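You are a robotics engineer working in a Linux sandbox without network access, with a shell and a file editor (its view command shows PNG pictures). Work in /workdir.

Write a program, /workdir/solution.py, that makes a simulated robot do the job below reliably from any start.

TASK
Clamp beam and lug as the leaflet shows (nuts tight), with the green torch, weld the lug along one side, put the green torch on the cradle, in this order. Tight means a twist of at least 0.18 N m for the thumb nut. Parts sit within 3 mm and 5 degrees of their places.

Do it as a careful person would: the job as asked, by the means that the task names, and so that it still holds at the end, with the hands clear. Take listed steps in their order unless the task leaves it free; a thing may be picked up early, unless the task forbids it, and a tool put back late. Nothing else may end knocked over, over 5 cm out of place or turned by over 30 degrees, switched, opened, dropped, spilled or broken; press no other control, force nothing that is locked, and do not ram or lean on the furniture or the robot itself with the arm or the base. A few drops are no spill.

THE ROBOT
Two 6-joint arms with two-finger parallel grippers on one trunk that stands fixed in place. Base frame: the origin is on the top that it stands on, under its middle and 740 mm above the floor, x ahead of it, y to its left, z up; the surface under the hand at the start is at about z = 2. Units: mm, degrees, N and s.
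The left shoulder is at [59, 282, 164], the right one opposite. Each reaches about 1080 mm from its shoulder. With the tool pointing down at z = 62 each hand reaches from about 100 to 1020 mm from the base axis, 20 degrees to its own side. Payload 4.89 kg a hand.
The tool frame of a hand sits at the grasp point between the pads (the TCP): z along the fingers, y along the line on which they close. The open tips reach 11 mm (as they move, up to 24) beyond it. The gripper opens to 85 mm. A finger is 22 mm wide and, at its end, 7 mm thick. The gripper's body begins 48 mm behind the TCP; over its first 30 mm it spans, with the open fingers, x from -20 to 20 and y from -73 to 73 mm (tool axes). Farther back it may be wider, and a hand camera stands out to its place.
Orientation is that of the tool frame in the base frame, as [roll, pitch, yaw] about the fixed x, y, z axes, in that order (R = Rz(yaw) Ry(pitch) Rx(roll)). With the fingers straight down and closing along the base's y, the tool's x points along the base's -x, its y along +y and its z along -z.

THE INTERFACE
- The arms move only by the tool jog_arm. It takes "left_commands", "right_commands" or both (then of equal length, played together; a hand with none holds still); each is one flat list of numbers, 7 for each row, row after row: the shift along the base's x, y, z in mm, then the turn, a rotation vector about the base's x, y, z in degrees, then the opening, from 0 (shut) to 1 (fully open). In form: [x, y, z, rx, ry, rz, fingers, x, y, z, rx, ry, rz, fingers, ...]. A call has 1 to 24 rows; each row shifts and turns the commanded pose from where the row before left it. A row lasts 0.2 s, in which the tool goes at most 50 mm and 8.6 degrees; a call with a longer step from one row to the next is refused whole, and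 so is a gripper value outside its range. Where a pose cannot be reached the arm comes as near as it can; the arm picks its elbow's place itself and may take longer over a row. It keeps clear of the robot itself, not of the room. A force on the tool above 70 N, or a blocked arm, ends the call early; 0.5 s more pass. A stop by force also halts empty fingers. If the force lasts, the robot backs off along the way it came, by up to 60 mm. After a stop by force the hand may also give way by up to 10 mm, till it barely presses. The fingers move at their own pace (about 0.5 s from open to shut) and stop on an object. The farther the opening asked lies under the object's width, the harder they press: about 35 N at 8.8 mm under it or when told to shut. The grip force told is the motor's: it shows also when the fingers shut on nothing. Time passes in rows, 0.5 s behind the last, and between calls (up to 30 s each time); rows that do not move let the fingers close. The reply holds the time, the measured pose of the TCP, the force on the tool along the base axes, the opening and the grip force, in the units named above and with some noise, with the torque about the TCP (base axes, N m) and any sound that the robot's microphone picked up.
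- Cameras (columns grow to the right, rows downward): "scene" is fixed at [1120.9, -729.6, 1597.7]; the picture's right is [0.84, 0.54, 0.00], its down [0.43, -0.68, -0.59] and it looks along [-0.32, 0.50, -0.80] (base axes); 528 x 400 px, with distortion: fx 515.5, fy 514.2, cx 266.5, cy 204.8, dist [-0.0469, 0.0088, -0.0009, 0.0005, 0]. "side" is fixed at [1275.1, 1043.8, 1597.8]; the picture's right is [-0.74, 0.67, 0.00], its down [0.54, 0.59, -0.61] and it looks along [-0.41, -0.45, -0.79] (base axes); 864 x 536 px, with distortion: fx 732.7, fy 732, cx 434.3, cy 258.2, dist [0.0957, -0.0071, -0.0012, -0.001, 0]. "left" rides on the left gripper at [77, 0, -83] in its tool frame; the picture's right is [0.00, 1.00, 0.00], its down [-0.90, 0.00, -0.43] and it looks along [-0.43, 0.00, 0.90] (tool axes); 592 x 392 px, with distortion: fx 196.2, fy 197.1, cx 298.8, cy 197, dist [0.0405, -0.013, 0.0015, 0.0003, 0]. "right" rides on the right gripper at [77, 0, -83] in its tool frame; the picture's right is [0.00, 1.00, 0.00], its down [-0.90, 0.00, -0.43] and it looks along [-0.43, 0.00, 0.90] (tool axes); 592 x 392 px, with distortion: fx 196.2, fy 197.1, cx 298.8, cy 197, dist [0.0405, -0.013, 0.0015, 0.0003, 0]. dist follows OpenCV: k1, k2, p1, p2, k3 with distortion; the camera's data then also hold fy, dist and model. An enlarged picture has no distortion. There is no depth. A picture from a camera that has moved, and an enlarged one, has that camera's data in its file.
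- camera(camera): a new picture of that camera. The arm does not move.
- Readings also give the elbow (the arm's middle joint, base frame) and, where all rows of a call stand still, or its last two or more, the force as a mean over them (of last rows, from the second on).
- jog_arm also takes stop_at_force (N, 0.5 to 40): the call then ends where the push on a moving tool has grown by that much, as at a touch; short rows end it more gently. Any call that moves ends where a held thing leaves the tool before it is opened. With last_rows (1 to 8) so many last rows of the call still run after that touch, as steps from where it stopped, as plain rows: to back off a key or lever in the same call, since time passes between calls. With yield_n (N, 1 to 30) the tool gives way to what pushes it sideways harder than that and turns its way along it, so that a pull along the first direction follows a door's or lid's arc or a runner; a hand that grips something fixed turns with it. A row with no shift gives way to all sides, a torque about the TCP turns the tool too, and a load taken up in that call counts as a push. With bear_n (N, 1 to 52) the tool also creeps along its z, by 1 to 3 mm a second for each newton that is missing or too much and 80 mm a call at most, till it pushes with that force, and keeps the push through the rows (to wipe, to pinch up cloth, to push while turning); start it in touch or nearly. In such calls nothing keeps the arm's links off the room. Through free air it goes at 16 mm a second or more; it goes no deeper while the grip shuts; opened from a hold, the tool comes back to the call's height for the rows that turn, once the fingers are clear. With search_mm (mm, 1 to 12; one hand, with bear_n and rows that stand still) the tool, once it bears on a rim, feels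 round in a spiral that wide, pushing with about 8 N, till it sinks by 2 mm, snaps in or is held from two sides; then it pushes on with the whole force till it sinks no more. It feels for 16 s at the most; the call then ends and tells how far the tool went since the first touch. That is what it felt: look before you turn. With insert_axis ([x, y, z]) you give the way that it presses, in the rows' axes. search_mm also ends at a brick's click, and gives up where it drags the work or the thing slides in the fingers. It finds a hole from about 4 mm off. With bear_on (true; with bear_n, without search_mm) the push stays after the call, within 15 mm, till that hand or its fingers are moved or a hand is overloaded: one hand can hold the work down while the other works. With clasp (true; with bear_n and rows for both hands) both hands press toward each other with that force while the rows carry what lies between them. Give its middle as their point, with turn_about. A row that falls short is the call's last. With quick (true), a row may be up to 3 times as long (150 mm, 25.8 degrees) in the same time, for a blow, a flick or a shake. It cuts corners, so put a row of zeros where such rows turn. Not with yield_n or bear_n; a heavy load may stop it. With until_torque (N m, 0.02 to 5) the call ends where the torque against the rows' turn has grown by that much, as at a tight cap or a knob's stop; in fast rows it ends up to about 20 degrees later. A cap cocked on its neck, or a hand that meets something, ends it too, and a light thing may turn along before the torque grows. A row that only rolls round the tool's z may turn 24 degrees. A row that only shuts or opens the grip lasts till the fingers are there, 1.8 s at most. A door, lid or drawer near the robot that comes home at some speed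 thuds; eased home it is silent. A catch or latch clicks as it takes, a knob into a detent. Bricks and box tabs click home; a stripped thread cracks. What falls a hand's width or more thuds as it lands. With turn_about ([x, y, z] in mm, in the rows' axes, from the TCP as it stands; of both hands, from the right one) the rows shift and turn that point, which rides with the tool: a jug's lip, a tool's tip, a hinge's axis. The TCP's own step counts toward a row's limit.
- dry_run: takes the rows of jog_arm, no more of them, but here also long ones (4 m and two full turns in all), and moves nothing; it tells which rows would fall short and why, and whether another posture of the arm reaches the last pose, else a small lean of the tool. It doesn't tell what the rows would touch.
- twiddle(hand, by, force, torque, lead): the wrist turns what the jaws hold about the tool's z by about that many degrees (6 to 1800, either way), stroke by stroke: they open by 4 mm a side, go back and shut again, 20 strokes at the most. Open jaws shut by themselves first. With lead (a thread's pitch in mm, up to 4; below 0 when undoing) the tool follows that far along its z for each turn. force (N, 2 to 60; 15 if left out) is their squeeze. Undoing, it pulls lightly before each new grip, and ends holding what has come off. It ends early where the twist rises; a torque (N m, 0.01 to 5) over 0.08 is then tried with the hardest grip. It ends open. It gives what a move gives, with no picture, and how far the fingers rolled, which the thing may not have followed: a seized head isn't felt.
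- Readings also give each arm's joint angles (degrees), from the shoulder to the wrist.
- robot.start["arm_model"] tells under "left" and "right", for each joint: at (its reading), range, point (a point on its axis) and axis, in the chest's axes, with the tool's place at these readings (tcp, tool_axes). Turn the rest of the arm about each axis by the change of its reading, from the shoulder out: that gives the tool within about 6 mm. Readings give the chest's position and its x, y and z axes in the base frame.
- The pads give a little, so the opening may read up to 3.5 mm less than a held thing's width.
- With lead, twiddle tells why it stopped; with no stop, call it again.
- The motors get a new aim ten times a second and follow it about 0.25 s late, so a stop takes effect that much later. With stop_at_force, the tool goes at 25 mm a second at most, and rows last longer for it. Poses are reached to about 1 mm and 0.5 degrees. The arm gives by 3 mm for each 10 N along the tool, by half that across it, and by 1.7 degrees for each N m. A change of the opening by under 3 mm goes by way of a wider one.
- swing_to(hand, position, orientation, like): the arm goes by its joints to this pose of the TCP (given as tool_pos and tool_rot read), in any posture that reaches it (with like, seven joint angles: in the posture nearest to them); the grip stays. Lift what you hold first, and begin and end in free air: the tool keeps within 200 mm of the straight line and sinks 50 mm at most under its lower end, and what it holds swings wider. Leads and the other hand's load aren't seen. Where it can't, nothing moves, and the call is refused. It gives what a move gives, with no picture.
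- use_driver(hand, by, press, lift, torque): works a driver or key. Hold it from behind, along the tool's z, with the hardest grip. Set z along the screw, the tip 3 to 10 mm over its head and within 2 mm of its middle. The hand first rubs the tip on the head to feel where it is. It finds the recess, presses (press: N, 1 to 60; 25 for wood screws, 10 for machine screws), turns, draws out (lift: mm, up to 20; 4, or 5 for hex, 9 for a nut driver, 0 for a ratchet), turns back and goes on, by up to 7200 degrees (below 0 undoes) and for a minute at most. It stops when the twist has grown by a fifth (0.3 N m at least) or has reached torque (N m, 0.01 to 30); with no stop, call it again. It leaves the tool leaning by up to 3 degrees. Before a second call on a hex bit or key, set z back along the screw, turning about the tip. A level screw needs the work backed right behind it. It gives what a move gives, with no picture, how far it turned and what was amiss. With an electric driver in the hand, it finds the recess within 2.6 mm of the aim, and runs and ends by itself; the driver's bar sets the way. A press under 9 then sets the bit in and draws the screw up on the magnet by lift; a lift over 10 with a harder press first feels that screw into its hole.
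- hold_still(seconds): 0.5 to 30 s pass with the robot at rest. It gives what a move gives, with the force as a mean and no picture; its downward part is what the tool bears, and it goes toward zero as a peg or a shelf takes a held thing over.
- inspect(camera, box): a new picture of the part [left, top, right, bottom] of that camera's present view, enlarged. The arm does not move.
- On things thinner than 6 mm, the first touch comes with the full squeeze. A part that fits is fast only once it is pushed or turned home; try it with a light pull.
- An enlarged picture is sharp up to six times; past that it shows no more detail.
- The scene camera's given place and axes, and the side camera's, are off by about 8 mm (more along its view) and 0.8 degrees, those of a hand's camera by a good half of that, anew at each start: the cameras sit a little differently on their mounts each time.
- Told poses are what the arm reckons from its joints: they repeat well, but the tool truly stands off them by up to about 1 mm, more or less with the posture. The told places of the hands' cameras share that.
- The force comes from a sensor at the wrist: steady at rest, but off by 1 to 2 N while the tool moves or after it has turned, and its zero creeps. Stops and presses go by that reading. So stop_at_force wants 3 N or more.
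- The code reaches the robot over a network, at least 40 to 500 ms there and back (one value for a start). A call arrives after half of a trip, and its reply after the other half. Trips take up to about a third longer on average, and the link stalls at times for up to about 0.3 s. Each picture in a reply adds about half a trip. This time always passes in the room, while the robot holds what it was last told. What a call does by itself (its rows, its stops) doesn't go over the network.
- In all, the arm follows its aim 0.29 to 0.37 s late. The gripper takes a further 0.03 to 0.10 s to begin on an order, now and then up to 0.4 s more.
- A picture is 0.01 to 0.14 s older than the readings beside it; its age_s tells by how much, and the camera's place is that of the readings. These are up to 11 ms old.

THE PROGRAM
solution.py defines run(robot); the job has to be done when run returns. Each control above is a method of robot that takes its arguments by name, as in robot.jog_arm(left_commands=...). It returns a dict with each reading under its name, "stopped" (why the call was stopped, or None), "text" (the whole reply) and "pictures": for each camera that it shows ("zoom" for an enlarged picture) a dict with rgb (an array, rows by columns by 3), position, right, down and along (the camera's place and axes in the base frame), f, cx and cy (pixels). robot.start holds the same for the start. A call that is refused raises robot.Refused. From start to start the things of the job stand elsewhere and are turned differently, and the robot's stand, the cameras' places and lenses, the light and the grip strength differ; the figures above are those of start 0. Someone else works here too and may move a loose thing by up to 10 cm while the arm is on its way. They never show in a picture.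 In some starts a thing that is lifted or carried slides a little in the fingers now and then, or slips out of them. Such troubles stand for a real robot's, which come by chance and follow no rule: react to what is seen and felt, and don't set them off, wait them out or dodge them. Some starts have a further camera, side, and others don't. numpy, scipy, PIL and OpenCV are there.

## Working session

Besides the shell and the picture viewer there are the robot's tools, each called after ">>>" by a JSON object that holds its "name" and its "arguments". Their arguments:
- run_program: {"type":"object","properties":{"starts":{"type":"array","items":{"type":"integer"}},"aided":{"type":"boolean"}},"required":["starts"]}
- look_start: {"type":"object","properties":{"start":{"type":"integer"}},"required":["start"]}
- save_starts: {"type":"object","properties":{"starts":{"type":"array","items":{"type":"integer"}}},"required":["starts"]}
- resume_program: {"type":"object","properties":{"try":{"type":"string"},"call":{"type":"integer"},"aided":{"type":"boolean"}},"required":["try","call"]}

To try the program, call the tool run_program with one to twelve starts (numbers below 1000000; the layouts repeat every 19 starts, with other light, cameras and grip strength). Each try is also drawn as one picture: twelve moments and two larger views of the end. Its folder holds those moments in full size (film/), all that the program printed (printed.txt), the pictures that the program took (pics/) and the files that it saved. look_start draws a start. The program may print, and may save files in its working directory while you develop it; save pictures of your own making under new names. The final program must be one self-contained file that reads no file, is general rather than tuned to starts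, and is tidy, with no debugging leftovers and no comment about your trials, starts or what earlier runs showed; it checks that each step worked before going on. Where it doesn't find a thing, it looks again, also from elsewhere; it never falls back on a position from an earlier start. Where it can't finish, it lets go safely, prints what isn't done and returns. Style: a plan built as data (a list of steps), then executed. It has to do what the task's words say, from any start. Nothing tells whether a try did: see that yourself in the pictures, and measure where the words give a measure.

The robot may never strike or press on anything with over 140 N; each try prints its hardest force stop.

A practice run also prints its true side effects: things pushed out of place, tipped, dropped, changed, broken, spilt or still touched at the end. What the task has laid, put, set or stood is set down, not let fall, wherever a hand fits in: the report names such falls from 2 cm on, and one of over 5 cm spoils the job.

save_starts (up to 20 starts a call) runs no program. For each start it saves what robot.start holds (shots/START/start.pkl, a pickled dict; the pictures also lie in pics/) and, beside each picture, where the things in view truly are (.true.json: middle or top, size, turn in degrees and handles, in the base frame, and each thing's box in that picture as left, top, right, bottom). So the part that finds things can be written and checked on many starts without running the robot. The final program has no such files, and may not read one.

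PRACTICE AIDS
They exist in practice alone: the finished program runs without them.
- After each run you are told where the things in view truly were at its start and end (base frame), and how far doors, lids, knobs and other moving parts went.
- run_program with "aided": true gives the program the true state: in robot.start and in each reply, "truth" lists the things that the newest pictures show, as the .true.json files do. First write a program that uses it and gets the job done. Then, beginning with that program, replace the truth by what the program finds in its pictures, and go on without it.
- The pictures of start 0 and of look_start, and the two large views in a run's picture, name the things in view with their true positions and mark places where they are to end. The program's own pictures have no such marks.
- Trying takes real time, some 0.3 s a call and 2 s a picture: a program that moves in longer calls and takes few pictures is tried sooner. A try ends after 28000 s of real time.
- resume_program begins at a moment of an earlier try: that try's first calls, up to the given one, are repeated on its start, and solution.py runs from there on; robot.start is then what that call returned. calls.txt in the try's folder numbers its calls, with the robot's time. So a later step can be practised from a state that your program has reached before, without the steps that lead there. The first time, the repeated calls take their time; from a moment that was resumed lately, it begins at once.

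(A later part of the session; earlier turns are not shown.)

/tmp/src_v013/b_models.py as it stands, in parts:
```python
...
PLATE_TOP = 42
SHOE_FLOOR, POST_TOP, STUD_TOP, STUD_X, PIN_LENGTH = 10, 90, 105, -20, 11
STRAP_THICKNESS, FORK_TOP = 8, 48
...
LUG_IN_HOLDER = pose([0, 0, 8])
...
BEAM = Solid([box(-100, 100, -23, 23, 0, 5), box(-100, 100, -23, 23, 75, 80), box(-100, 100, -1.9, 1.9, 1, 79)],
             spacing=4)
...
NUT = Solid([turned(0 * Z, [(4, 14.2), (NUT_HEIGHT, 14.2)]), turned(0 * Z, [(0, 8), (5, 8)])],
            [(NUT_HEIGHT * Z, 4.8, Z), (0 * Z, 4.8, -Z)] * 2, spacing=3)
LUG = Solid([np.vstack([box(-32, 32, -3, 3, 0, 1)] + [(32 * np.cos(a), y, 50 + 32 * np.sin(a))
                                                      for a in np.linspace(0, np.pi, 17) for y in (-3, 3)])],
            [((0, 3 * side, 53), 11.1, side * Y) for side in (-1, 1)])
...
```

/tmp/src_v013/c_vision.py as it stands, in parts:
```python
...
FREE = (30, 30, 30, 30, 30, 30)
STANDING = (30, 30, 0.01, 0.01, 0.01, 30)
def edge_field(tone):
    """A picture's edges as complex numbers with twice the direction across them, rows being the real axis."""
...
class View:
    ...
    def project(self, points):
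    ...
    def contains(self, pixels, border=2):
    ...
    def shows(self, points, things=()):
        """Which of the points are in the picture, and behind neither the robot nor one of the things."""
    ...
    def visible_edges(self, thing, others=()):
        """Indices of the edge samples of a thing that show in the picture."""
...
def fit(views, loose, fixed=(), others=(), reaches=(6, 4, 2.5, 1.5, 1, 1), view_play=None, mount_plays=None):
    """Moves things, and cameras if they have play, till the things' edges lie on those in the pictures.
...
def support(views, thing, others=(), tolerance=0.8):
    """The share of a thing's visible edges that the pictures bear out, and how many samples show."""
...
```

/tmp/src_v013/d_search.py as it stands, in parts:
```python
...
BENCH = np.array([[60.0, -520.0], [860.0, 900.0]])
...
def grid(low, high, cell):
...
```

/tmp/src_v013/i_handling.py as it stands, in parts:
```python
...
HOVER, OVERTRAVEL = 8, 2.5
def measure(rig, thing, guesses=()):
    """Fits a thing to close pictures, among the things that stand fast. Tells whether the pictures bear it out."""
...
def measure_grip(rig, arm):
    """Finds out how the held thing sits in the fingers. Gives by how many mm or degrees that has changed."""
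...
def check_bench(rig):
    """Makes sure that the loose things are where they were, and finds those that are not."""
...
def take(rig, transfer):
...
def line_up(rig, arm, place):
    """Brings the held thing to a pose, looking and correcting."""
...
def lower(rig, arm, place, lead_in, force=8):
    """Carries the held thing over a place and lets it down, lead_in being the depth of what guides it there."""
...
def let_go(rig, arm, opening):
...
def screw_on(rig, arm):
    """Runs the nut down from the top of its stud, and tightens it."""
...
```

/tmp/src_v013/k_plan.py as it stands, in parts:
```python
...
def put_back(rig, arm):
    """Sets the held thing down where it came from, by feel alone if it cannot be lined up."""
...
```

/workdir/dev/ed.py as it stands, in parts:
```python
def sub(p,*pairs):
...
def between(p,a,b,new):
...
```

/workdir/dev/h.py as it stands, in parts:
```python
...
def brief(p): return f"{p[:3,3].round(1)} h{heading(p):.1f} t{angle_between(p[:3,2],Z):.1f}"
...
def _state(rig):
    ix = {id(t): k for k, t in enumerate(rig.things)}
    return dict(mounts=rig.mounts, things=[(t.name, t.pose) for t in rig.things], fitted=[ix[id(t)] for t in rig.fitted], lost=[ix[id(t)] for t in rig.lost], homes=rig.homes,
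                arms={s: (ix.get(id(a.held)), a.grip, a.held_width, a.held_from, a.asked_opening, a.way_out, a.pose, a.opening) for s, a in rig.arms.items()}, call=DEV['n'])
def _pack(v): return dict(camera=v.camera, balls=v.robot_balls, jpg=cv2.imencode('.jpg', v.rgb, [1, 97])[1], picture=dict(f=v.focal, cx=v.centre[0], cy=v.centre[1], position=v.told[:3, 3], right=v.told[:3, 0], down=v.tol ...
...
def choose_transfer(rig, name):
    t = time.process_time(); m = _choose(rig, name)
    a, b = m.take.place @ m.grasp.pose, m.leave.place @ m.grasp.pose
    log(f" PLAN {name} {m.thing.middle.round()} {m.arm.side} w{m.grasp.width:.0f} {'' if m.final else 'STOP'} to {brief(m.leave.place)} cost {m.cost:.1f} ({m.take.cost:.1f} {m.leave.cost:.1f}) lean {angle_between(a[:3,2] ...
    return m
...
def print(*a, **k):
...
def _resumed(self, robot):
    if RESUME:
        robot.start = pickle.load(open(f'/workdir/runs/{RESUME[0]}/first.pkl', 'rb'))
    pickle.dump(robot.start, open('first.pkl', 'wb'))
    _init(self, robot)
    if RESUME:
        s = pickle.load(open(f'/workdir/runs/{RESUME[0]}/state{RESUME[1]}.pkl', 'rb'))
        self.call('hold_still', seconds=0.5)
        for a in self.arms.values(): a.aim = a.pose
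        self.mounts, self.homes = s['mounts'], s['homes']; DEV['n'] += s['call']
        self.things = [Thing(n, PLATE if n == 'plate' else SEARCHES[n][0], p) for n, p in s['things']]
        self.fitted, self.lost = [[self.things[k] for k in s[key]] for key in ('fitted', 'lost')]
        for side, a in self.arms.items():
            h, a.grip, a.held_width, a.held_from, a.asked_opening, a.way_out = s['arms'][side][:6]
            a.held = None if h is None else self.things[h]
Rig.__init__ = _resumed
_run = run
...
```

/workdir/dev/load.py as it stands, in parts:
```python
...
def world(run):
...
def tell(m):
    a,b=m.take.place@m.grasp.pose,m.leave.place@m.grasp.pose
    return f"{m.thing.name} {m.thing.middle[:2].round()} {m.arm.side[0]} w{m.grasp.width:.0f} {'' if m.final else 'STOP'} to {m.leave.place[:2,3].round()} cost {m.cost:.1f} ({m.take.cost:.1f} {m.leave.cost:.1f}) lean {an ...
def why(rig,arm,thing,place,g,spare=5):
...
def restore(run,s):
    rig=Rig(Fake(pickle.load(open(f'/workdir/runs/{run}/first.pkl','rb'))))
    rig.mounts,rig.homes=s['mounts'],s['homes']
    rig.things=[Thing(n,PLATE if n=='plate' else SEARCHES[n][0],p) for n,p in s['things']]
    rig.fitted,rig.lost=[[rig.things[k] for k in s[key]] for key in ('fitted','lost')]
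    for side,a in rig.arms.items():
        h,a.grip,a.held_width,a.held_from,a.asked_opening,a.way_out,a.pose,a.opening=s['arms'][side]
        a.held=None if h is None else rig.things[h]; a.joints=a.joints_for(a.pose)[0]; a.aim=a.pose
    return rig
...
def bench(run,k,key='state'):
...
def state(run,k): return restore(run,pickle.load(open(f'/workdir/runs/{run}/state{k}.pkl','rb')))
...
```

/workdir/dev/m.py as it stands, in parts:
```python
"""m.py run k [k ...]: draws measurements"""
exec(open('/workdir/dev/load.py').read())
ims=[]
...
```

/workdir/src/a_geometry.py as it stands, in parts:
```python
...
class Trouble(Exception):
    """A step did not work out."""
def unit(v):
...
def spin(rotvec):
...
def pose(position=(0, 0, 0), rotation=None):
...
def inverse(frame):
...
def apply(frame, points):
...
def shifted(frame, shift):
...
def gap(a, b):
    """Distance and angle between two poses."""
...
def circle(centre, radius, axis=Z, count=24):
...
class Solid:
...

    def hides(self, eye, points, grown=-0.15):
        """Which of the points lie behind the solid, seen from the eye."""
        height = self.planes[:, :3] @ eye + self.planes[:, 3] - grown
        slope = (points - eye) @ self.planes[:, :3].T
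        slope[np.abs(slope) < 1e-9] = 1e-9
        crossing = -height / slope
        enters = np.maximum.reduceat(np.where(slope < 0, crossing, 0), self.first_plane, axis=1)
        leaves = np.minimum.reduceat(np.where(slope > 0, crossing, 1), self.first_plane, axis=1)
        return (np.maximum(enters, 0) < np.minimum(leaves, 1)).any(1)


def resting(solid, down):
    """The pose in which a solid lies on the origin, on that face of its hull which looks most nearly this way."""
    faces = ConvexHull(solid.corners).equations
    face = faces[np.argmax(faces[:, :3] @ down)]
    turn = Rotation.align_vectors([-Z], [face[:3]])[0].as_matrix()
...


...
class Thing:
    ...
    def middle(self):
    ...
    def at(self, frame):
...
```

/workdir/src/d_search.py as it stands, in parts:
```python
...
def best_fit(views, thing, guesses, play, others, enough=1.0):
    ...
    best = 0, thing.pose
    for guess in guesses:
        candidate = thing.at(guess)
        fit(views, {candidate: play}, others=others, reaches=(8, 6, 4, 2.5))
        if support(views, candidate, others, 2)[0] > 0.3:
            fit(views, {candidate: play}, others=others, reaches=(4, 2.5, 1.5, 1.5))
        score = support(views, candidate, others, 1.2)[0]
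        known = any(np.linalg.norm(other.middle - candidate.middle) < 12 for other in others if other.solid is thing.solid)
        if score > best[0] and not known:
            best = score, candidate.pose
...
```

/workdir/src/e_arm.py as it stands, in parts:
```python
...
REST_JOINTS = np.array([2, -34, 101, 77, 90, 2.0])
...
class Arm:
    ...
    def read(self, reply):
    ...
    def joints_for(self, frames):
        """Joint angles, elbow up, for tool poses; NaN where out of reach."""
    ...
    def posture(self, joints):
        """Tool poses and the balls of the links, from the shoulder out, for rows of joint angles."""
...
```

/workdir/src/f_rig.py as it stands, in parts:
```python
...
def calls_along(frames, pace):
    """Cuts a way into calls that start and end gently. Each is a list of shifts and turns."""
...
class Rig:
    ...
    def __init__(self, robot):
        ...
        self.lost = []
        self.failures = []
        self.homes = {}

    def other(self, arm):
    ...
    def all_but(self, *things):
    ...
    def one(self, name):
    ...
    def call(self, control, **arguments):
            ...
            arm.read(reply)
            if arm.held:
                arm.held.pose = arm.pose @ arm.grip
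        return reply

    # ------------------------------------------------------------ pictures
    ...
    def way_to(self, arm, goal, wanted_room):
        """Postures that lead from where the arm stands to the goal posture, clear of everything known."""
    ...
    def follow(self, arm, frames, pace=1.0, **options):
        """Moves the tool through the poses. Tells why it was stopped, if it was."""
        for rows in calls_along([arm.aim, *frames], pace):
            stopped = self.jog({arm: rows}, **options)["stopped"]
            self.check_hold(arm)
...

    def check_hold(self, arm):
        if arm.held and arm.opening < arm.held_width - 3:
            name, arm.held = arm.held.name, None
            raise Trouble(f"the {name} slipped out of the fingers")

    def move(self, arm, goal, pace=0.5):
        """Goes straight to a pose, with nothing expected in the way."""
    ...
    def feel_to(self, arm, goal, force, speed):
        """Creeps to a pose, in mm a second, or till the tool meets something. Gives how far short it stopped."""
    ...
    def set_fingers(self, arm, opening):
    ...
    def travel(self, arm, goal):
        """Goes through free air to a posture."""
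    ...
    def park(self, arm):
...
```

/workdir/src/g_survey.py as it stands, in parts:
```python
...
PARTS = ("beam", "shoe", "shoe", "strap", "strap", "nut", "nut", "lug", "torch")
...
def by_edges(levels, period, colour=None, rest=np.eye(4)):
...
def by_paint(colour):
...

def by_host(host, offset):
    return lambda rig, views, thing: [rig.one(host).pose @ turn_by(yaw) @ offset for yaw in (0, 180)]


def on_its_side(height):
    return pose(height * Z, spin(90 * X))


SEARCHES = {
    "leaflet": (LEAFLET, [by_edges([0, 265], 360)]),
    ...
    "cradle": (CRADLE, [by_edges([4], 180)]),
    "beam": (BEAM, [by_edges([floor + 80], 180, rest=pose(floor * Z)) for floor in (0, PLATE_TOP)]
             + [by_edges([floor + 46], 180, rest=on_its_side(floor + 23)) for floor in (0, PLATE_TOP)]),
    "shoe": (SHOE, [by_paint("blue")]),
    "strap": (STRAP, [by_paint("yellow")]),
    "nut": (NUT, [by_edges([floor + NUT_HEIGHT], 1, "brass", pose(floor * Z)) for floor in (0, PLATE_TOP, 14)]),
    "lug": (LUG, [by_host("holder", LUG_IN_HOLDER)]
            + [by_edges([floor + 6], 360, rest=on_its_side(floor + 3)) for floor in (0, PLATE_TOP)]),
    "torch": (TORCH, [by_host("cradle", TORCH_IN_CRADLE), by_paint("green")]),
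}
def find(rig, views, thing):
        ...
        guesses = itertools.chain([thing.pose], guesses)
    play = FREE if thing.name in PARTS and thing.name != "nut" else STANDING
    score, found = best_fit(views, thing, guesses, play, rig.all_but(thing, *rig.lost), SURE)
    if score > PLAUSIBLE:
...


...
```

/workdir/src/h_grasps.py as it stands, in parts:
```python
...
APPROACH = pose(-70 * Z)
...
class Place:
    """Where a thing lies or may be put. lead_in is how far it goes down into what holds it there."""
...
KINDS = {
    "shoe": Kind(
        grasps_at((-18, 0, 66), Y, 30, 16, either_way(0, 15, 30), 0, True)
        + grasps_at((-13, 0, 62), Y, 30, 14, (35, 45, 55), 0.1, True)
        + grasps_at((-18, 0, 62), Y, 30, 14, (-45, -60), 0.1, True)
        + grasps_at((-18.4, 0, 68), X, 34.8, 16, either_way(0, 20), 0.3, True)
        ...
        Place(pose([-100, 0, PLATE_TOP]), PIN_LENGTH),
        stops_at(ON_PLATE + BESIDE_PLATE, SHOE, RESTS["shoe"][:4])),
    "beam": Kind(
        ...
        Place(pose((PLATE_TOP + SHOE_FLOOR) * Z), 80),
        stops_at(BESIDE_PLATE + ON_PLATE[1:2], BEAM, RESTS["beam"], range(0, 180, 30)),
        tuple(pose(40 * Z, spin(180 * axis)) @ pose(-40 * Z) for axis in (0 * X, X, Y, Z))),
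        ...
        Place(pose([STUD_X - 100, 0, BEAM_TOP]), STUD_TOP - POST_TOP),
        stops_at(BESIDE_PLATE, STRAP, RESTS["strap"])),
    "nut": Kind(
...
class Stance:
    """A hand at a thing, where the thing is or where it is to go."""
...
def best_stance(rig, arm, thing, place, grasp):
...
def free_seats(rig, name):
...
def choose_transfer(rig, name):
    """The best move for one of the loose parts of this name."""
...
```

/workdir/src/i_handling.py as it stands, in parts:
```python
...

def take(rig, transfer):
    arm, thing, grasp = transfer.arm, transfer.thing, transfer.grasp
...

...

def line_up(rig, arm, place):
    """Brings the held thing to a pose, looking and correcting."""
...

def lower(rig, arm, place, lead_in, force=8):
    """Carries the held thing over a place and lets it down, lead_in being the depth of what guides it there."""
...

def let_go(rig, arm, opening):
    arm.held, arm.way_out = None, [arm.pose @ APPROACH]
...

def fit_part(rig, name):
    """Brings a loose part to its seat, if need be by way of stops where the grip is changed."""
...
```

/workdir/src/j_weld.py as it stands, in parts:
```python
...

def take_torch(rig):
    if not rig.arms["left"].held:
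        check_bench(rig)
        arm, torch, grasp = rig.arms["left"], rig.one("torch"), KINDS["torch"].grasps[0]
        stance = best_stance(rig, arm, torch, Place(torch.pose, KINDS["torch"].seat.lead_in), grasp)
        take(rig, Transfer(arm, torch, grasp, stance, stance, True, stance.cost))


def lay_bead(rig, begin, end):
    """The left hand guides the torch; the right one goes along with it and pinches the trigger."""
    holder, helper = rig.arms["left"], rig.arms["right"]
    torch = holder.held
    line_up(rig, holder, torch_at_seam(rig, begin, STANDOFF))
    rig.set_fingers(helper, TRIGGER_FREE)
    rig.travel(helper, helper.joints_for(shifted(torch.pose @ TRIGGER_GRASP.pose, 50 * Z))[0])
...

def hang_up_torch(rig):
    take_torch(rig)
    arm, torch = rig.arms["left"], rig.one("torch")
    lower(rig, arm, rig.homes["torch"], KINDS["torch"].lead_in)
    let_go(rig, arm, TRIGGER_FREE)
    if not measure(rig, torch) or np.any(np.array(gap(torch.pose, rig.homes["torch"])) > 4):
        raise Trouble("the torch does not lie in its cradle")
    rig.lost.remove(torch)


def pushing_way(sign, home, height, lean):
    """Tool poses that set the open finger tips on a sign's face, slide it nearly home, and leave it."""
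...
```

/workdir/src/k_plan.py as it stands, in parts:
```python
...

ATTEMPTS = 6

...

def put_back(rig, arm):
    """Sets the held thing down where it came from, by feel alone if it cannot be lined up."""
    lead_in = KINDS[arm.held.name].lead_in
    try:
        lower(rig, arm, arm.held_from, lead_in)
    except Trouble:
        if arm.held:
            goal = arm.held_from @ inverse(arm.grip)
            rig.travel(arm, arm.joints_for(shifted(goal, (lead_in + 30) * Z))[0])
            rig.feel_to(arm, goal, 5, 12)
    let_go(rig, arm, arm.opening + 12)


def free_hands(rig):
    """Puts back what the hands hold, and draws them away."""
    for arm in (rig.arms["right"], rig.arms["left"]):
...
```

```bash
cd /workdir && cat >> src/d_search.py <<'E'


def height_map(things, cell):
    """How high the things stand over each place of the bench."""
    places = grid([*BENCH[0], 0], [*BENCH[1], 0], cell)[:, :, 0]
    heights = np.zeros(places.shape[:2])
    for thing in things:
        near = np.linalg.norm(places[..., :2] - thing.middle[:2], axis=2) < thing.solid.radius
        back = inverse(thing.pose)
        shares = thing.solid.met_at(apply(back, 1e6 * Z), apply(back, places[near]), 0)
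        heights[near] = np.maximum(heights[near], 1e6 * (1 - shares))
    return heights


def come_to_rest(solid, spots, turns, heights, cell):
    """Rolls a solid downhill over each spot till it lies on what is there. Gives its middles and turns."""
    outline = np.vstack([piece for piece in solid.pieces if len(piece) <= 16] + [solid.spread(40)[0]]) - solid.middle
    for step in np.geomspace(14, 0.6, 22):
        arms = outline @ turns.transpose(0, 2, 1)
        cells = np.clip((spots[:, None] + arms[..., :2] - BENCH[0]) / cell + 0.5, 0, np.array(heights.shape) - 1)
        needed = heights[cells[..., 0].astype(int), cells[..., 1].astype(int)] - arms[..., 2]
        turns = spin(step * unit(np.cross(arms[np.arange(len(arms)), needed.argmax(1)], Z))) @ turns
    return np.column_stack([spots, needed.max(1)]), turns


def strange_edges(view, known):
    """A picture's edges, a little blurred, without those of the known things and of the robot."""
    keep = np.uint8(np.isinf(view.robot_depth)).repeat(4, 0).repeat(4, 1)[:view.size[1], :view.size[0]].copy()
    for thing in known:
        for pixel in view.project(apply(thing.pose, thing.solid.points[view.visible_edges(thing, known)]))[0]:
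            cv2.circle(keep, tuple(pixel.round().astype(int)), 2, 0, -1)
    return ndimage.gaussian_filter(keep * edge_field(view.tone), 1.3)


def edge_scores(edges, solid, middles, turns):
    """How well the solid's edges lie on those of the views, for each of many poses."""
    points, tangents, face_a, face_b = solid.spread(60)
    arms, ways = (points - solid.middle) @ turns.transpose(0, 2, 1), tangents @ turns.transpose(0, 2, 1)
    total = 0
    for view, field in edges.items():
        sight = unit(((view.pose[:3, 3] - middles)[:, None] @ turns)[:, 0])
        facing = np.maximum(sight @ face_a.T, sight @ face_b.T) > 0.1
        pixels = view.project(middles[:, None] + arms)[0]
        along = (view.project(middles[:, None] + arms + ways)[0] - pixels) @ [1j, 1]
        cells = np.clip(pixels.round(), 0, view.size - 1).astype(int)
        match = -(field[cells[..., 1], cells[..., 0]] * np.conj(along) / (along + 1e-9)).real
        total = total + np.sum(facing * view.contains(pixels) * (match - 0.05), axis=1)
    return total


def fallen_guesses(views, solid, trail, others, count=20, cell=3):
    """The likeliest poses of a solid that fell somewhere near a trail of points, judged by its edges."""
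    rng = np.random.default_rng(len(views))
    heights = height_map(others, cell)
    views = sorted(views, key=lambda view: -np.sum(view.shows(trail * [1, 1, 0.3]) * view.focal / view.project(trail)[1]))
    edges = {view: strange_edges(view, others) for view in views[:7]}
    found = []
    for _ in range(12):
        spots = trail[rng.integers(len(trail), size=6000), :2] + rng.normal(size=(6000, 2)) * rng.choice([35, 60, 110])
        middles, turns = come_to_rest(solid, spots, Rotation.from_quat(rng.normal(size=(6000, 4))).as_matrix(), heights, cell)
        for play in (4, 3, 2, 1.5, 1):
            best = np.tile(np.argsort(-edge_scores(edges, solid, middles, turns))[:int(15 * play)], 20)
            middles = middles[best] + play * rng.normal(size=(len(best), 3)) * [1, 1, 0.4]
            turns = spin(play * np.degrees(rng.normal(size=(len(best), 3))) / 2 / solid.radius) @ turns[best]
        scores = edge_scores(edges, solid, middles, turns)
        k = scores.argmax()
        found.append((scores[k], pose(middles[k] - turns[k] @ solid.middle, turns[k])))
    return [frame for _, frame in sorted(found, key=lambda guess: -guess[0])[:count]]
E
cat > /tmp/e.py <<'E'
exec(open('/workdir/dev/ed.py').read())
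between('src/a_geometry.py','    def hides(','def resting','''    def met_at(self, eye, points, grown):
        """At what share of the way from the eye to each point the solid begins; 1 where it is not in the way."""
        height = self.planes[:, :3] @ eye + self.planes[:, 3] - grown
        slope = (points - eye) @ self.planes[:, :3].T
        slope[np.abs(slope) < 1e-9] = 1e-9
        crossing = -height / slope
        enters = np.maximum.reduceat(np.where(slope < 0, crossing, 0), self.first_plane, axis=1)
        leaves = np.minimum.reduceat(np.where(slope > 0, crossing, 1), self.first_plane, axis=1)
        return np.where(np.maximum(enters, 0) < np.minimum(leaves, 1), enters, 1).min(1)

    def hides(self, eye, points, grown=-0.15):
        return self.met_at(eye, points, grown) < 1

    def spread(self, count):
        """So many samples of the sharp edges: their points, tangents and the normals on either side."""
        sharp = np.flatnonzero(~self.rounded)
        index = sharp[np.linspace(0, len(sharp) - 1, count).astype(int)]
        return self.points[index], self.tangents[index], self.face_a[index], self.face_b[index]


''')
sub('src/h_grasps.py',('SHOE, RESTS["shoe"][:4])','SHOE, (-X, (9, 0, 4), (-1.3, 9.6, 2.3), (-1.3, -9.6, 2.3)))'),
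('RESTS["beam"]','(-Z, Y, X)'),('RESTS["strap"]','((1.7, 0, -10), (0.8, 10, 0.6), (0.8, -10, 0.6), (-4.6, 0, 8.9))'))
sub('src/g_survey.py',("def by_host(",'''def by_falling(rig, views, thing):
    return fallen_guesses(views, thing.solid, rig.trail, rig.all_but(thing, *rig.lost)) if thing in rig.lost else []


def by_host('''),
("for floor in (0, PLATE_TOP)]\n             + [by_edges([floor + 46], 180, rest=on_its_side(floor + 23)) for floor in (0, PLATE_TOP)]),","for floor in (0,)]\n             + [by_edges([46], 180, rest=resting(BEAM, Y)), by_falling]),"),
('[by_paint("blue")]','[by_paint("blue"), by_falling]'),('[by_paint("yellow")]','[by_paint("yellow"), by_falling]'),
('by_paint("green")','by_falling'),
("""(LUG, [by_host("holder", LUG_IN_HOLDER)]
            + [by_edges([floor + 6], 360, rest=on_its_side(floor + 3)) for floor in (0, PLATE_TOP)]),""","""(LUG, [by_host("holder", LUG_IN_HOLDER), by_edges([6], 360, rest=resting(LUG, Y)), by_falling]),"""),
("for floor in (0, PLATE_TOP, 14)]),","""for floor in (0, PLATE_TOP, 14)]
            + [by_edges([13], 1, "brass", resting(NUT, Z)), by_falling]),"""),
("""[by_edges([floor + 80], 180, rest=pose(floor * Z)) for floor in (0,)]
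             + [by_edges""","[by_edges([80], 180), by_edges"),
("""def on_its_side(height):
    return pose(height * Z, spin(90 * X))


""",""))
sub('src/f_rig.py',("        self.failures = []\n","        self.failures = []\n        self.trail = None\n"),
("""        for rows in calls_along([arm.aim, *frames], pace):
""","""        if arm.held:
            self.trail = np.array([arm.held.at(frame @ arm.grip).middle for frame in [arm.aim, *frames]])
        for rows in calls_along([arm.aim, *frames], pace):
"""),
("""            name, arm.held = arm.held.name, None
""","""            self.trail = self.trail[:np.linalg.norm(self.trail - arm.held.middle, axis=1).argmin() + 1]
            name, arm.held = arm.held.name, None
"""))
between('src/i_handling.py','def take(','def line_up','''def take(rig, arm, thing, grasp, stance):
    rig.park(rig.other(arm))
    rig.set_fingers(arm, stance.opening)
    thing.pose = stance.place.pose
    rig.failures.append((arm, thing.pose @ grasp.pose))
    rig.travel(arm, arm.joints_for(thing.pose @ grasp.pose @ APPROACH)[0])
    rig.lost.append(thing)
    rig.trail = thing.middle[None]
    upside_down = [thing.pose @ pose(21 * Z, spin(180 * X))] if thing.name == "nut" else []
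    if not measure(rig, thing, upside_down) or max(gap(thing.pose, stance.place.pose)) > 8:
        rig.failures.pop()
        raise Trouble(f"the {thing.name} is not where it was")

    tool = thing.pose @ grasp.pose
    rig.move(arm, tool @ APPROACH)
    arm.way_out = [arm.pose]
    if rig.feel_to(arm, tool, 8, 20) > 2.5:
        raise Trouble(f"the fingers met something on their way to the {thing.name}")
    rig.set_fingers(arm, 0)
    if not -4.5 < arm.opening - grasp.width < 2.5 or arm.opening < 1.5:
        raise Trouble(f"the fingers missed the {thing.name}")

    rig.failures.pop()
    arm.held, arm.grip, arm.held_width = thing, inverse(grasp.pose), arm.opening
    arm.held_from, arm.way_out = replace(stance, place=replace(stance.place, pose=thing.pose)), []
    rig.move(arm, shifted(arm.pose, stance.lift), 0.15)
    measure_grip(rig, arm)


''')
between('src/i_handling.py','def lower(','def let_go','''def lower(rig, arm, place):
    """Carries the held thing over a place, and lets it down till it is felt to rest there."""
    hover = shifted(place.pose, (place.lead_in + HOVER) * Z)
    rig.travel(arm, arm.joints_for(shifted(hover, 25 * Z) @ inverse(arm.grip))[0])
    measure_grip(rig, arm)
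    for aside in (0 * X, 0 * X, X, -X, Y, -Y):
        line_up(rig, arm, shifted(hover, aside))
        goal = shifted(place.pose, aside) @ inverse(arm.grip)
        rig.move(arm, shifted(goal, (place.lead_in + 5) * Z))
        if rig.feel_to(arm, shifted(goal, -OVERTRAVEL * Z), 8, 8) < OVERTRAVEL + (2 if place.is_seat else 6):
            return
        rig.move(arm, shifted(goal, (place.lead_in + HOVER) * Z), 0.1)
        measure_grip(rig, arm)
    raise Trouble(f"the {arm.held.name} does not go down into its place")


''')
between('src/i_handling.py','def fit_part(',None,'''def put(rig, arm, stance):
    thing, place = arm.held, stance.place.pose
    try:
        lower(rig, arm, stance.place)
    except Trouble:
        if arm.held:
            rig.failures.append((arm, place @ inverse(arm.grip)))
        raise
    if thing.name == "nut" and stance.place.is_seat:
        screw_on(rig, arm)
        place = thing.pose = shifted(place, (POST_TOP + STRAP_THICKNESS - STUD_TOP) * Z)
    let_go(rig, arm, stance.opening)
    if not measure(rig, thing):
        raise Trouble(f"the {thing.name} is not where it was put")
    rig.lost.remove(thing)
    distance, angle = gap(thing.pose, place)
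    if stance.place.is_seat and (distance > 2.2 or angle > 3.5):
        raise Trouble(f"the {thing.name} sits {distance:.1f} mm and {angle:.1f} degrees off its place")


def fit_part(rig, name):
    """Brings a loose part to its seat, if need be by way of stops where the grip is changed."""
    for _ in range(5):
        check_bench(rig)
        transfer = choose_transfer(rig, name)
        take(rig, transfer.arm, transfer.thing, transfer.grasp, transfer.take)
        put(rig, transfer.arm, transfer.leave)
        if transfer.leave.place.is_seat:
            if name == "shoe":
                transfer.thing.pose = transfer.leave.place.pose
            rig.fitted.append(transfer.thing)
            return
    raise Trouble(f"the {name} does not come to lie so that it can be fitted")
''')
between('src/j_weld.py','def take_torch','def lay_bead','''def take_torch(rig):
    """Takes the torch by the back of its handle; one that has fallen over goes back to its cradle first."""
    arm, torch, grasp = rig.arms["left"], rig.one("torch"), KINDS["torch"].grasps[0]
    check_bench(rig)
    for _ in range(2):
        stance = best_stance(rig, arm, torch, Place(torch.pose, KINDS["torch"].seat.lead_in), grasp)
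        if stance.place:
            return take(rig, arm, torch, grasp, stance)
        fit_part(rig, "torch")
        rig.fitted.remove(torch)
    raise Trouble("the left hand cannot take the torch")


''')
between('src/j_weld.py','def hang_up_torch','def pushing_way','''def hang_up_torch(rig):
    arm = rig.arms["left"]
    if arm.held:
        put(rig, arm, replace(arm.held_from, place=free_seats(rig, "torch")[0]))
    else:
        check_bench(rig)
        if max(gap(rig.one("torch").pose, rig.homes["torch"])) > 4:
            fit_part(rig, "torch")


''')
between('src/k_plan.py','def put_back','def free_hands','''def put_back(rig, arm):
    """Sets the held thing down where it came from, by feel alone if it cannot be lined up."""
    place = arm.held_from.place
    try:
        lower(rig, arm, place)
    except Trouble:
        if not arm.held:
            raise
        goal = place.pose @ inverse(arm.grip)
        rig.travel(arm, arm.joints_for(shifted(goal, (place.lead_in + 30) * Z))[0])
        rig.feel_to(arm, goal, 5, 12)
    let_go(rig, arm, arm.held_from.opening)


''')
sub('src/k_plan.py',("ATTEMPTS = 6","ATTEMPTS = 8"))
sub('src/g_survey.py',("""    play = FREE if thing.name in PARTS and thing.name != "nut" else STANDING
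""","""    play = FREE if thing.name in PARTS else STANDING
"""))
sub('src/d_search.py',("""        candidate = thing.at(guess)
        fit(views, {candidate: play}, others=others, reaches=(8, 6, 4, 2.5))
        if support(views, candidate, others, 2)[0] > 0.3:
            fit(views, {candidate: play}, others=others, reaches=(4, 2.5, 1.5, 1.5))
""","""        candidate = thing.at(guess)
        level_nut = play is FREE and thing.solid is NUT and abs(guess[2, 2]) > 0.9999
        loose = {candidate: STANDING if level_nut else play}
        fit(views, loose, others=others, reaches=(8, 6, 4, 2.5))
        if support(views, candidate, others, 2)[0] > 0.3:
            fit(views, loose, others=others, reaches=(4, 2.5, 1.5, 1.5))
"""))
sub('dev/load.py',("a,b=m.take.place@m.grasp.pose,m.leave.place@m.grasp.pose","a,b=m.take.place.pose@m.grasp.pose,m.leave.place.pose@m.grasp.pose"),
("{'' if m.final else 'STOP'} to {m.leave.place[:2,3].round()}","{'' if m.leave.place.is_seat else 'STOP'} to {m.thing.at(m.leave.place.pose).middle.round()} dn{-m.leave.place.pose[2,:3].round(1)}"))
sub('dev/h.py',("m.take.place @ m.grasp.pose, m.leave.place @ m.grasp.pose","m.take.place.pose @ m.grasp.pose, m.leave.place.pose @ m.grasp.pose"),
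("{'' if m.final else 'STOP'} to {brief(m.leave.place)}","{'' if m.leave.place.is_seat else 'STOP'} to {brief(m.leave.place.pose)}"),
("a.grip, a.held_width, a.held_from, a.asked_opening, a.way_out, a.pose","a.grip, a.held_width, a.held_from and (a.held_from.place.pose, a.held_from.place.lead_in, a.held_from.opening), a.asked_opening, a.way_out, a.pose"),
("homes=rig.homes,","homes=rig.homes, trail=rig.trail,"),
("            a.held = None if h is None else self.things[h]","            a.held = None if h is None else self.things[h]\n            a.held_from = Stance(0, Place(*a.held_from[:2]), a.held_from[2]) if isinstance(a.held_from, tuple) else None"))
sub('dev/load.py',("    rig.mounts,rig.homes=s['mounts'],s['homes']\n","    rig.mounts,rig.homes,rig.trail=s['mounts'],s['homes'],s.get('trail')\n"))
E
python /tmp/e.py; cat dev/par.sh; cat > dev/sim.py <<'E'
"""offline dry run of the planner, with travel"""
exec(open('/workdir/dev/load.py').read())
def go(rig,arm,goal):
    t=time.process_time()
    for k,r in enumerate((22,8)):
        way=rig.way_to(arm,goal,r)
        if way: break
    arm.joints=goal; arm.pose=arm.posture(goal)[0][0]
    t=time.process_time()-t
    return ('NOWAY' if not way else f"{len(way)}{'t'*k}")+(f'({t:.0f}s)' if t>3 else '')
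def play(rig,name,quiet=False,ways=True):
    out=[]
    for n in range(5):
        t=time.process_time()
        try: m=choose_transfer(rig,name)
        except Trouble as e: out.append('FAIL '+str(e)); return False,out
        s=tell(m)+f' {time.process_time()-t:.0f}s'; a=m.arm; a.opening=m.take.opening; w=[]
        if ways:
            tool=m.take.place.pose@m.grasp.pose; w.append(go(rig,a,a.joints_for(tool@APPROACH)[0]))
            a.held,a.grip,a.opening=m.thing,inverse(m.grasp.pose),m.grasp.width; a.joints=a.joints_for(shifted(tool,m.take.lift))[0]
            tool=m.leave.place.pose@m.grasp.pose; w.append(go(rig,a,a.joints_for(shifted(tool,(m.leave.place.lead_in+33)*Z))[0]))
        m.thing.pose=m.leave.place.pose.copy()
        if ways:
            a.held=None; a.opening=m.leave.opening; a.joints=a.joints_for(tool@APPROACH)[0]; w.append(go(rig,a,REST_JOINTS))
        out.append(s+' '+' '.join(w))
        if m.leave.place.is_seat:
            if name=='nut': m.thing.pose=shifted(m.thing.pose,-7*Z)
            rig.fitted.append(m.thing); return True,out
    return False,out+['LOOP']
if __name__=='__main__':
  for run in sys.argv[1:]:
    rig=world('/workdir/runs/'+run)[0] if run.startswith('007') else state(run,1)
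    lines=[]
    for name in ('shoe','shoe','beam','strap','strap','nut','nut','lug'):
        ok,out=play(rig,name)
        if not ok or len(out)>1 or 'NOWAY' in out[0] or 't' in out[0].split('s ')[-1]: lines+=out
    print(run,*lines,sep='\n  ',flush=True)
E
(OMP_NUM_THREADS=1 python dev/sim.py 013_start38 013_start46 013_start50 > /tmp/o1 2>&1 & OMP_NUM_THREADS=1 python dev/sim.py 013_start40 013_start48 013_start45 > /tmp/o2 2>&1; wait); cat /tmp/o1 /tmp/o2
```

```text
export OMP_NUM_THREADS=1 OPENBLAS_NUM_THREADS=1; python $1 0 $2 > /tmp/o0 & python $1 1 $2 > /tmp/o1; wait; cat /tmp/o0 /tmp/o1
013_start38
  shoe [376.  31.] l w30 STOP to [489. 350.  72.] dn[-1.  0. -0.] cost 6.7 (0.0 0.0) lean 0 0 2s 2 3 2
  shoe [489. 350.] r w30  to [489. 356.  89.] dn[-0.  0. -1.] cost 2.5 (1.2 1.2) lean 45 45 2s 4 3 2
  shoe [648. 154.] l w68 STOP to [489. 150.  72.] dn[-1. -0. -0.] cost 7.0 (0.0 0.0) lean 0 0 1s 2 3 2
  shoe [489. 150.] l w30  to [489. 144.  89.] dn[ 0. -0. -1.] cost 2.4 (1.3 1.1) lean 45 45 1s 2 4 2
013_start46
  shoe [628.  98.] l w10 STOP to [490. 150.  72.] dn[-1.  0.  0.] cost 7.3 (0.0 0.2) lean 0 0 3s 2 3 2
  shoe [490. 150.] l w30  to [490. 144.  89.] dn[-0.  0. -1.] cost 2.4 (1.2 1.1) lean 45 45 2s 2 4 2
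  shoe [ 683. -190.] l w68 STOP to [490. 350.  72.] dn[-1.  0.  0.] cost 7.3 (0.1 0.2) lean 0 0 1s 2 3 2
  shoe [490. 350.] l w30  to [490. 355.  89.] dn[ 0. -0. -1.] cost 2.5 (1.2 1.1) lean 45 45 1s 2 3 2
  strap [ 563. -201.] l w8 STOP to [660.  80.  17.] dn[ 0.1 -1.   0.1] cost 13.0 (0.2 0.0) lean 13 6 1s 2 2 2
  strap [660.  80.] l w37 STOP to [660.  80.  24.] dn[ 0.2 -0.  -1. ] cost 8.3 (1.4 1.1) lean 49 46 1s 2 3 2
  strap [660.  80.] l w41  to [490. 329. 151.] dn[ 0. -0. -1.] cost 0.8 (0.5 0.3) lean 10 0 1s 2 3 2
013_start50
  shoe [635. -48.] l w30 STOP to [490.  50.  72.] dn[-1.  0. -0.] cost 7.0 (0.4 0.0) lean 0 0 2s 2 3 2
  shoe [490.  50.] l w30  to [490.  44.  89.] dn[-0. -0. -1.] cost 2.5 (1.2 1.1) lean 45 45 2s 2 3 2
  shoe [ 599. -356.] l w68 STOP to [320. 150.  30.] dn[-1.  0. -0.] cost 7.2 (0.3 0.1) lean 16 15 1s 2 3 2
  shoe [320. 150.] r w30  to [490. 256.  89.] dn[ 0.  0. -1.] cost 2.3 (1.2 1.0) lean 45 45 1s 4 5 2
013_start40
  shoe [ 617. -331.] l w10 STOP to [490. 250.  72.] dn[-1.  0.  0.] cost 7.7 (0.4 0.3) lean 19 18 2s 2 3 2
  shoe [490. 250.] l w30  to [490. 256.  89.] dn[ 0. -0. -1.] cost 2.4 (1.2 1.0) lean 45 45 1s 2 3 2
  strap [364.  12.] l w22 STOP to [319.  65.  24.] dn[ 0.2  0.  -1. ] cost 7.4 (2.0 0.1) lean 10 10 4s 2 2 2
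  strap [319.  65.] l w41  to [490. 229. 151.] dn[ 0. -0. -1.] cost 0.6 (0.2 0.3) lean 0 10 1s 2 4 2
013_start48
  shoe [ 692. -154.] l w68 STOP to [490. 350.  72.] dn[-1.  0. -0.] cost 7.4 (0.3 0.3) lean 0 0 1s 2 3 2
  shoe [490. 350.] l w30  to [490. 356.  89.] dn[-0. -0. -1.] cost 2.4 (1.2 1.1) lean 45 45 1s 2 3 2
013_start45
  shoe [ 398. -169.] r w30 STOP to [491. 200.  72.] dn[-1.  0. -0.] cost 7.1 (0.5 0.0) lean 0 0 1s 2 4 2
  shoe [491. 200.] l w30  to [491. 306.  89.] dn[ 0. -0. -1.] cost 2.6 (1.4 1.1) lean 45 45 1s 2 3 2
  strap [357. 257.] l w22 STOP to [321. 115.  24.] dn[ 0.2  0.  -1. ] cost 5.6 (0.1 0.2) lean 5 5 1s 2 3 2
  strap [321. 115.] l w41  to [491. 121. 151.] dn[-0.  0. -1.] cost 0.6 (0.2 0.4) lean 0 10 1s 2 3 2
  nut [461. 479.] l w29 STOP to [661. 370.   9.] dn[-0. -0. -1.] cost 11.1 (4.6 1.5) lean 35 35 7s 2 3 2
  nut [661. 370.] l w29  to [491. 320. 156.] dn[-0. -0. -1.] cost 0.5 (0.5 0.0) lean 0 0 1s 2 2 2
```

```bash
cd /workdir && ls && wc -l src/* && ls dev
```

```text
dev
pics
runs
shots
solution.py
src
start0
  211 src/a_geometry.py
   64 src/b_models.py
  209 src/c_vision.py
  219 src/d_search.py
  127 src/e_arm.py
  219 src/f_rig.py
  133 src/g_survey.py
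  290 src/h_grasps.py
  174 src/i_handling.py
  145 src/j_weld.py
   74 src/k_plan.py
 1865 total
build.py
cal.py
draw.py
dv.py
ed.py
h.py
kin.py
layouts.txt
lg.sh
lib0.py
load.py
m.py
m0.png
m1.png
m2.png
m3.png
m4.pkl
mod1.py
mod2.py
mont.py
par.sh
pfit.py
show.py
sim.py
sum.py
t.png
t1.png
tile.py
x1.py
x2.py
```

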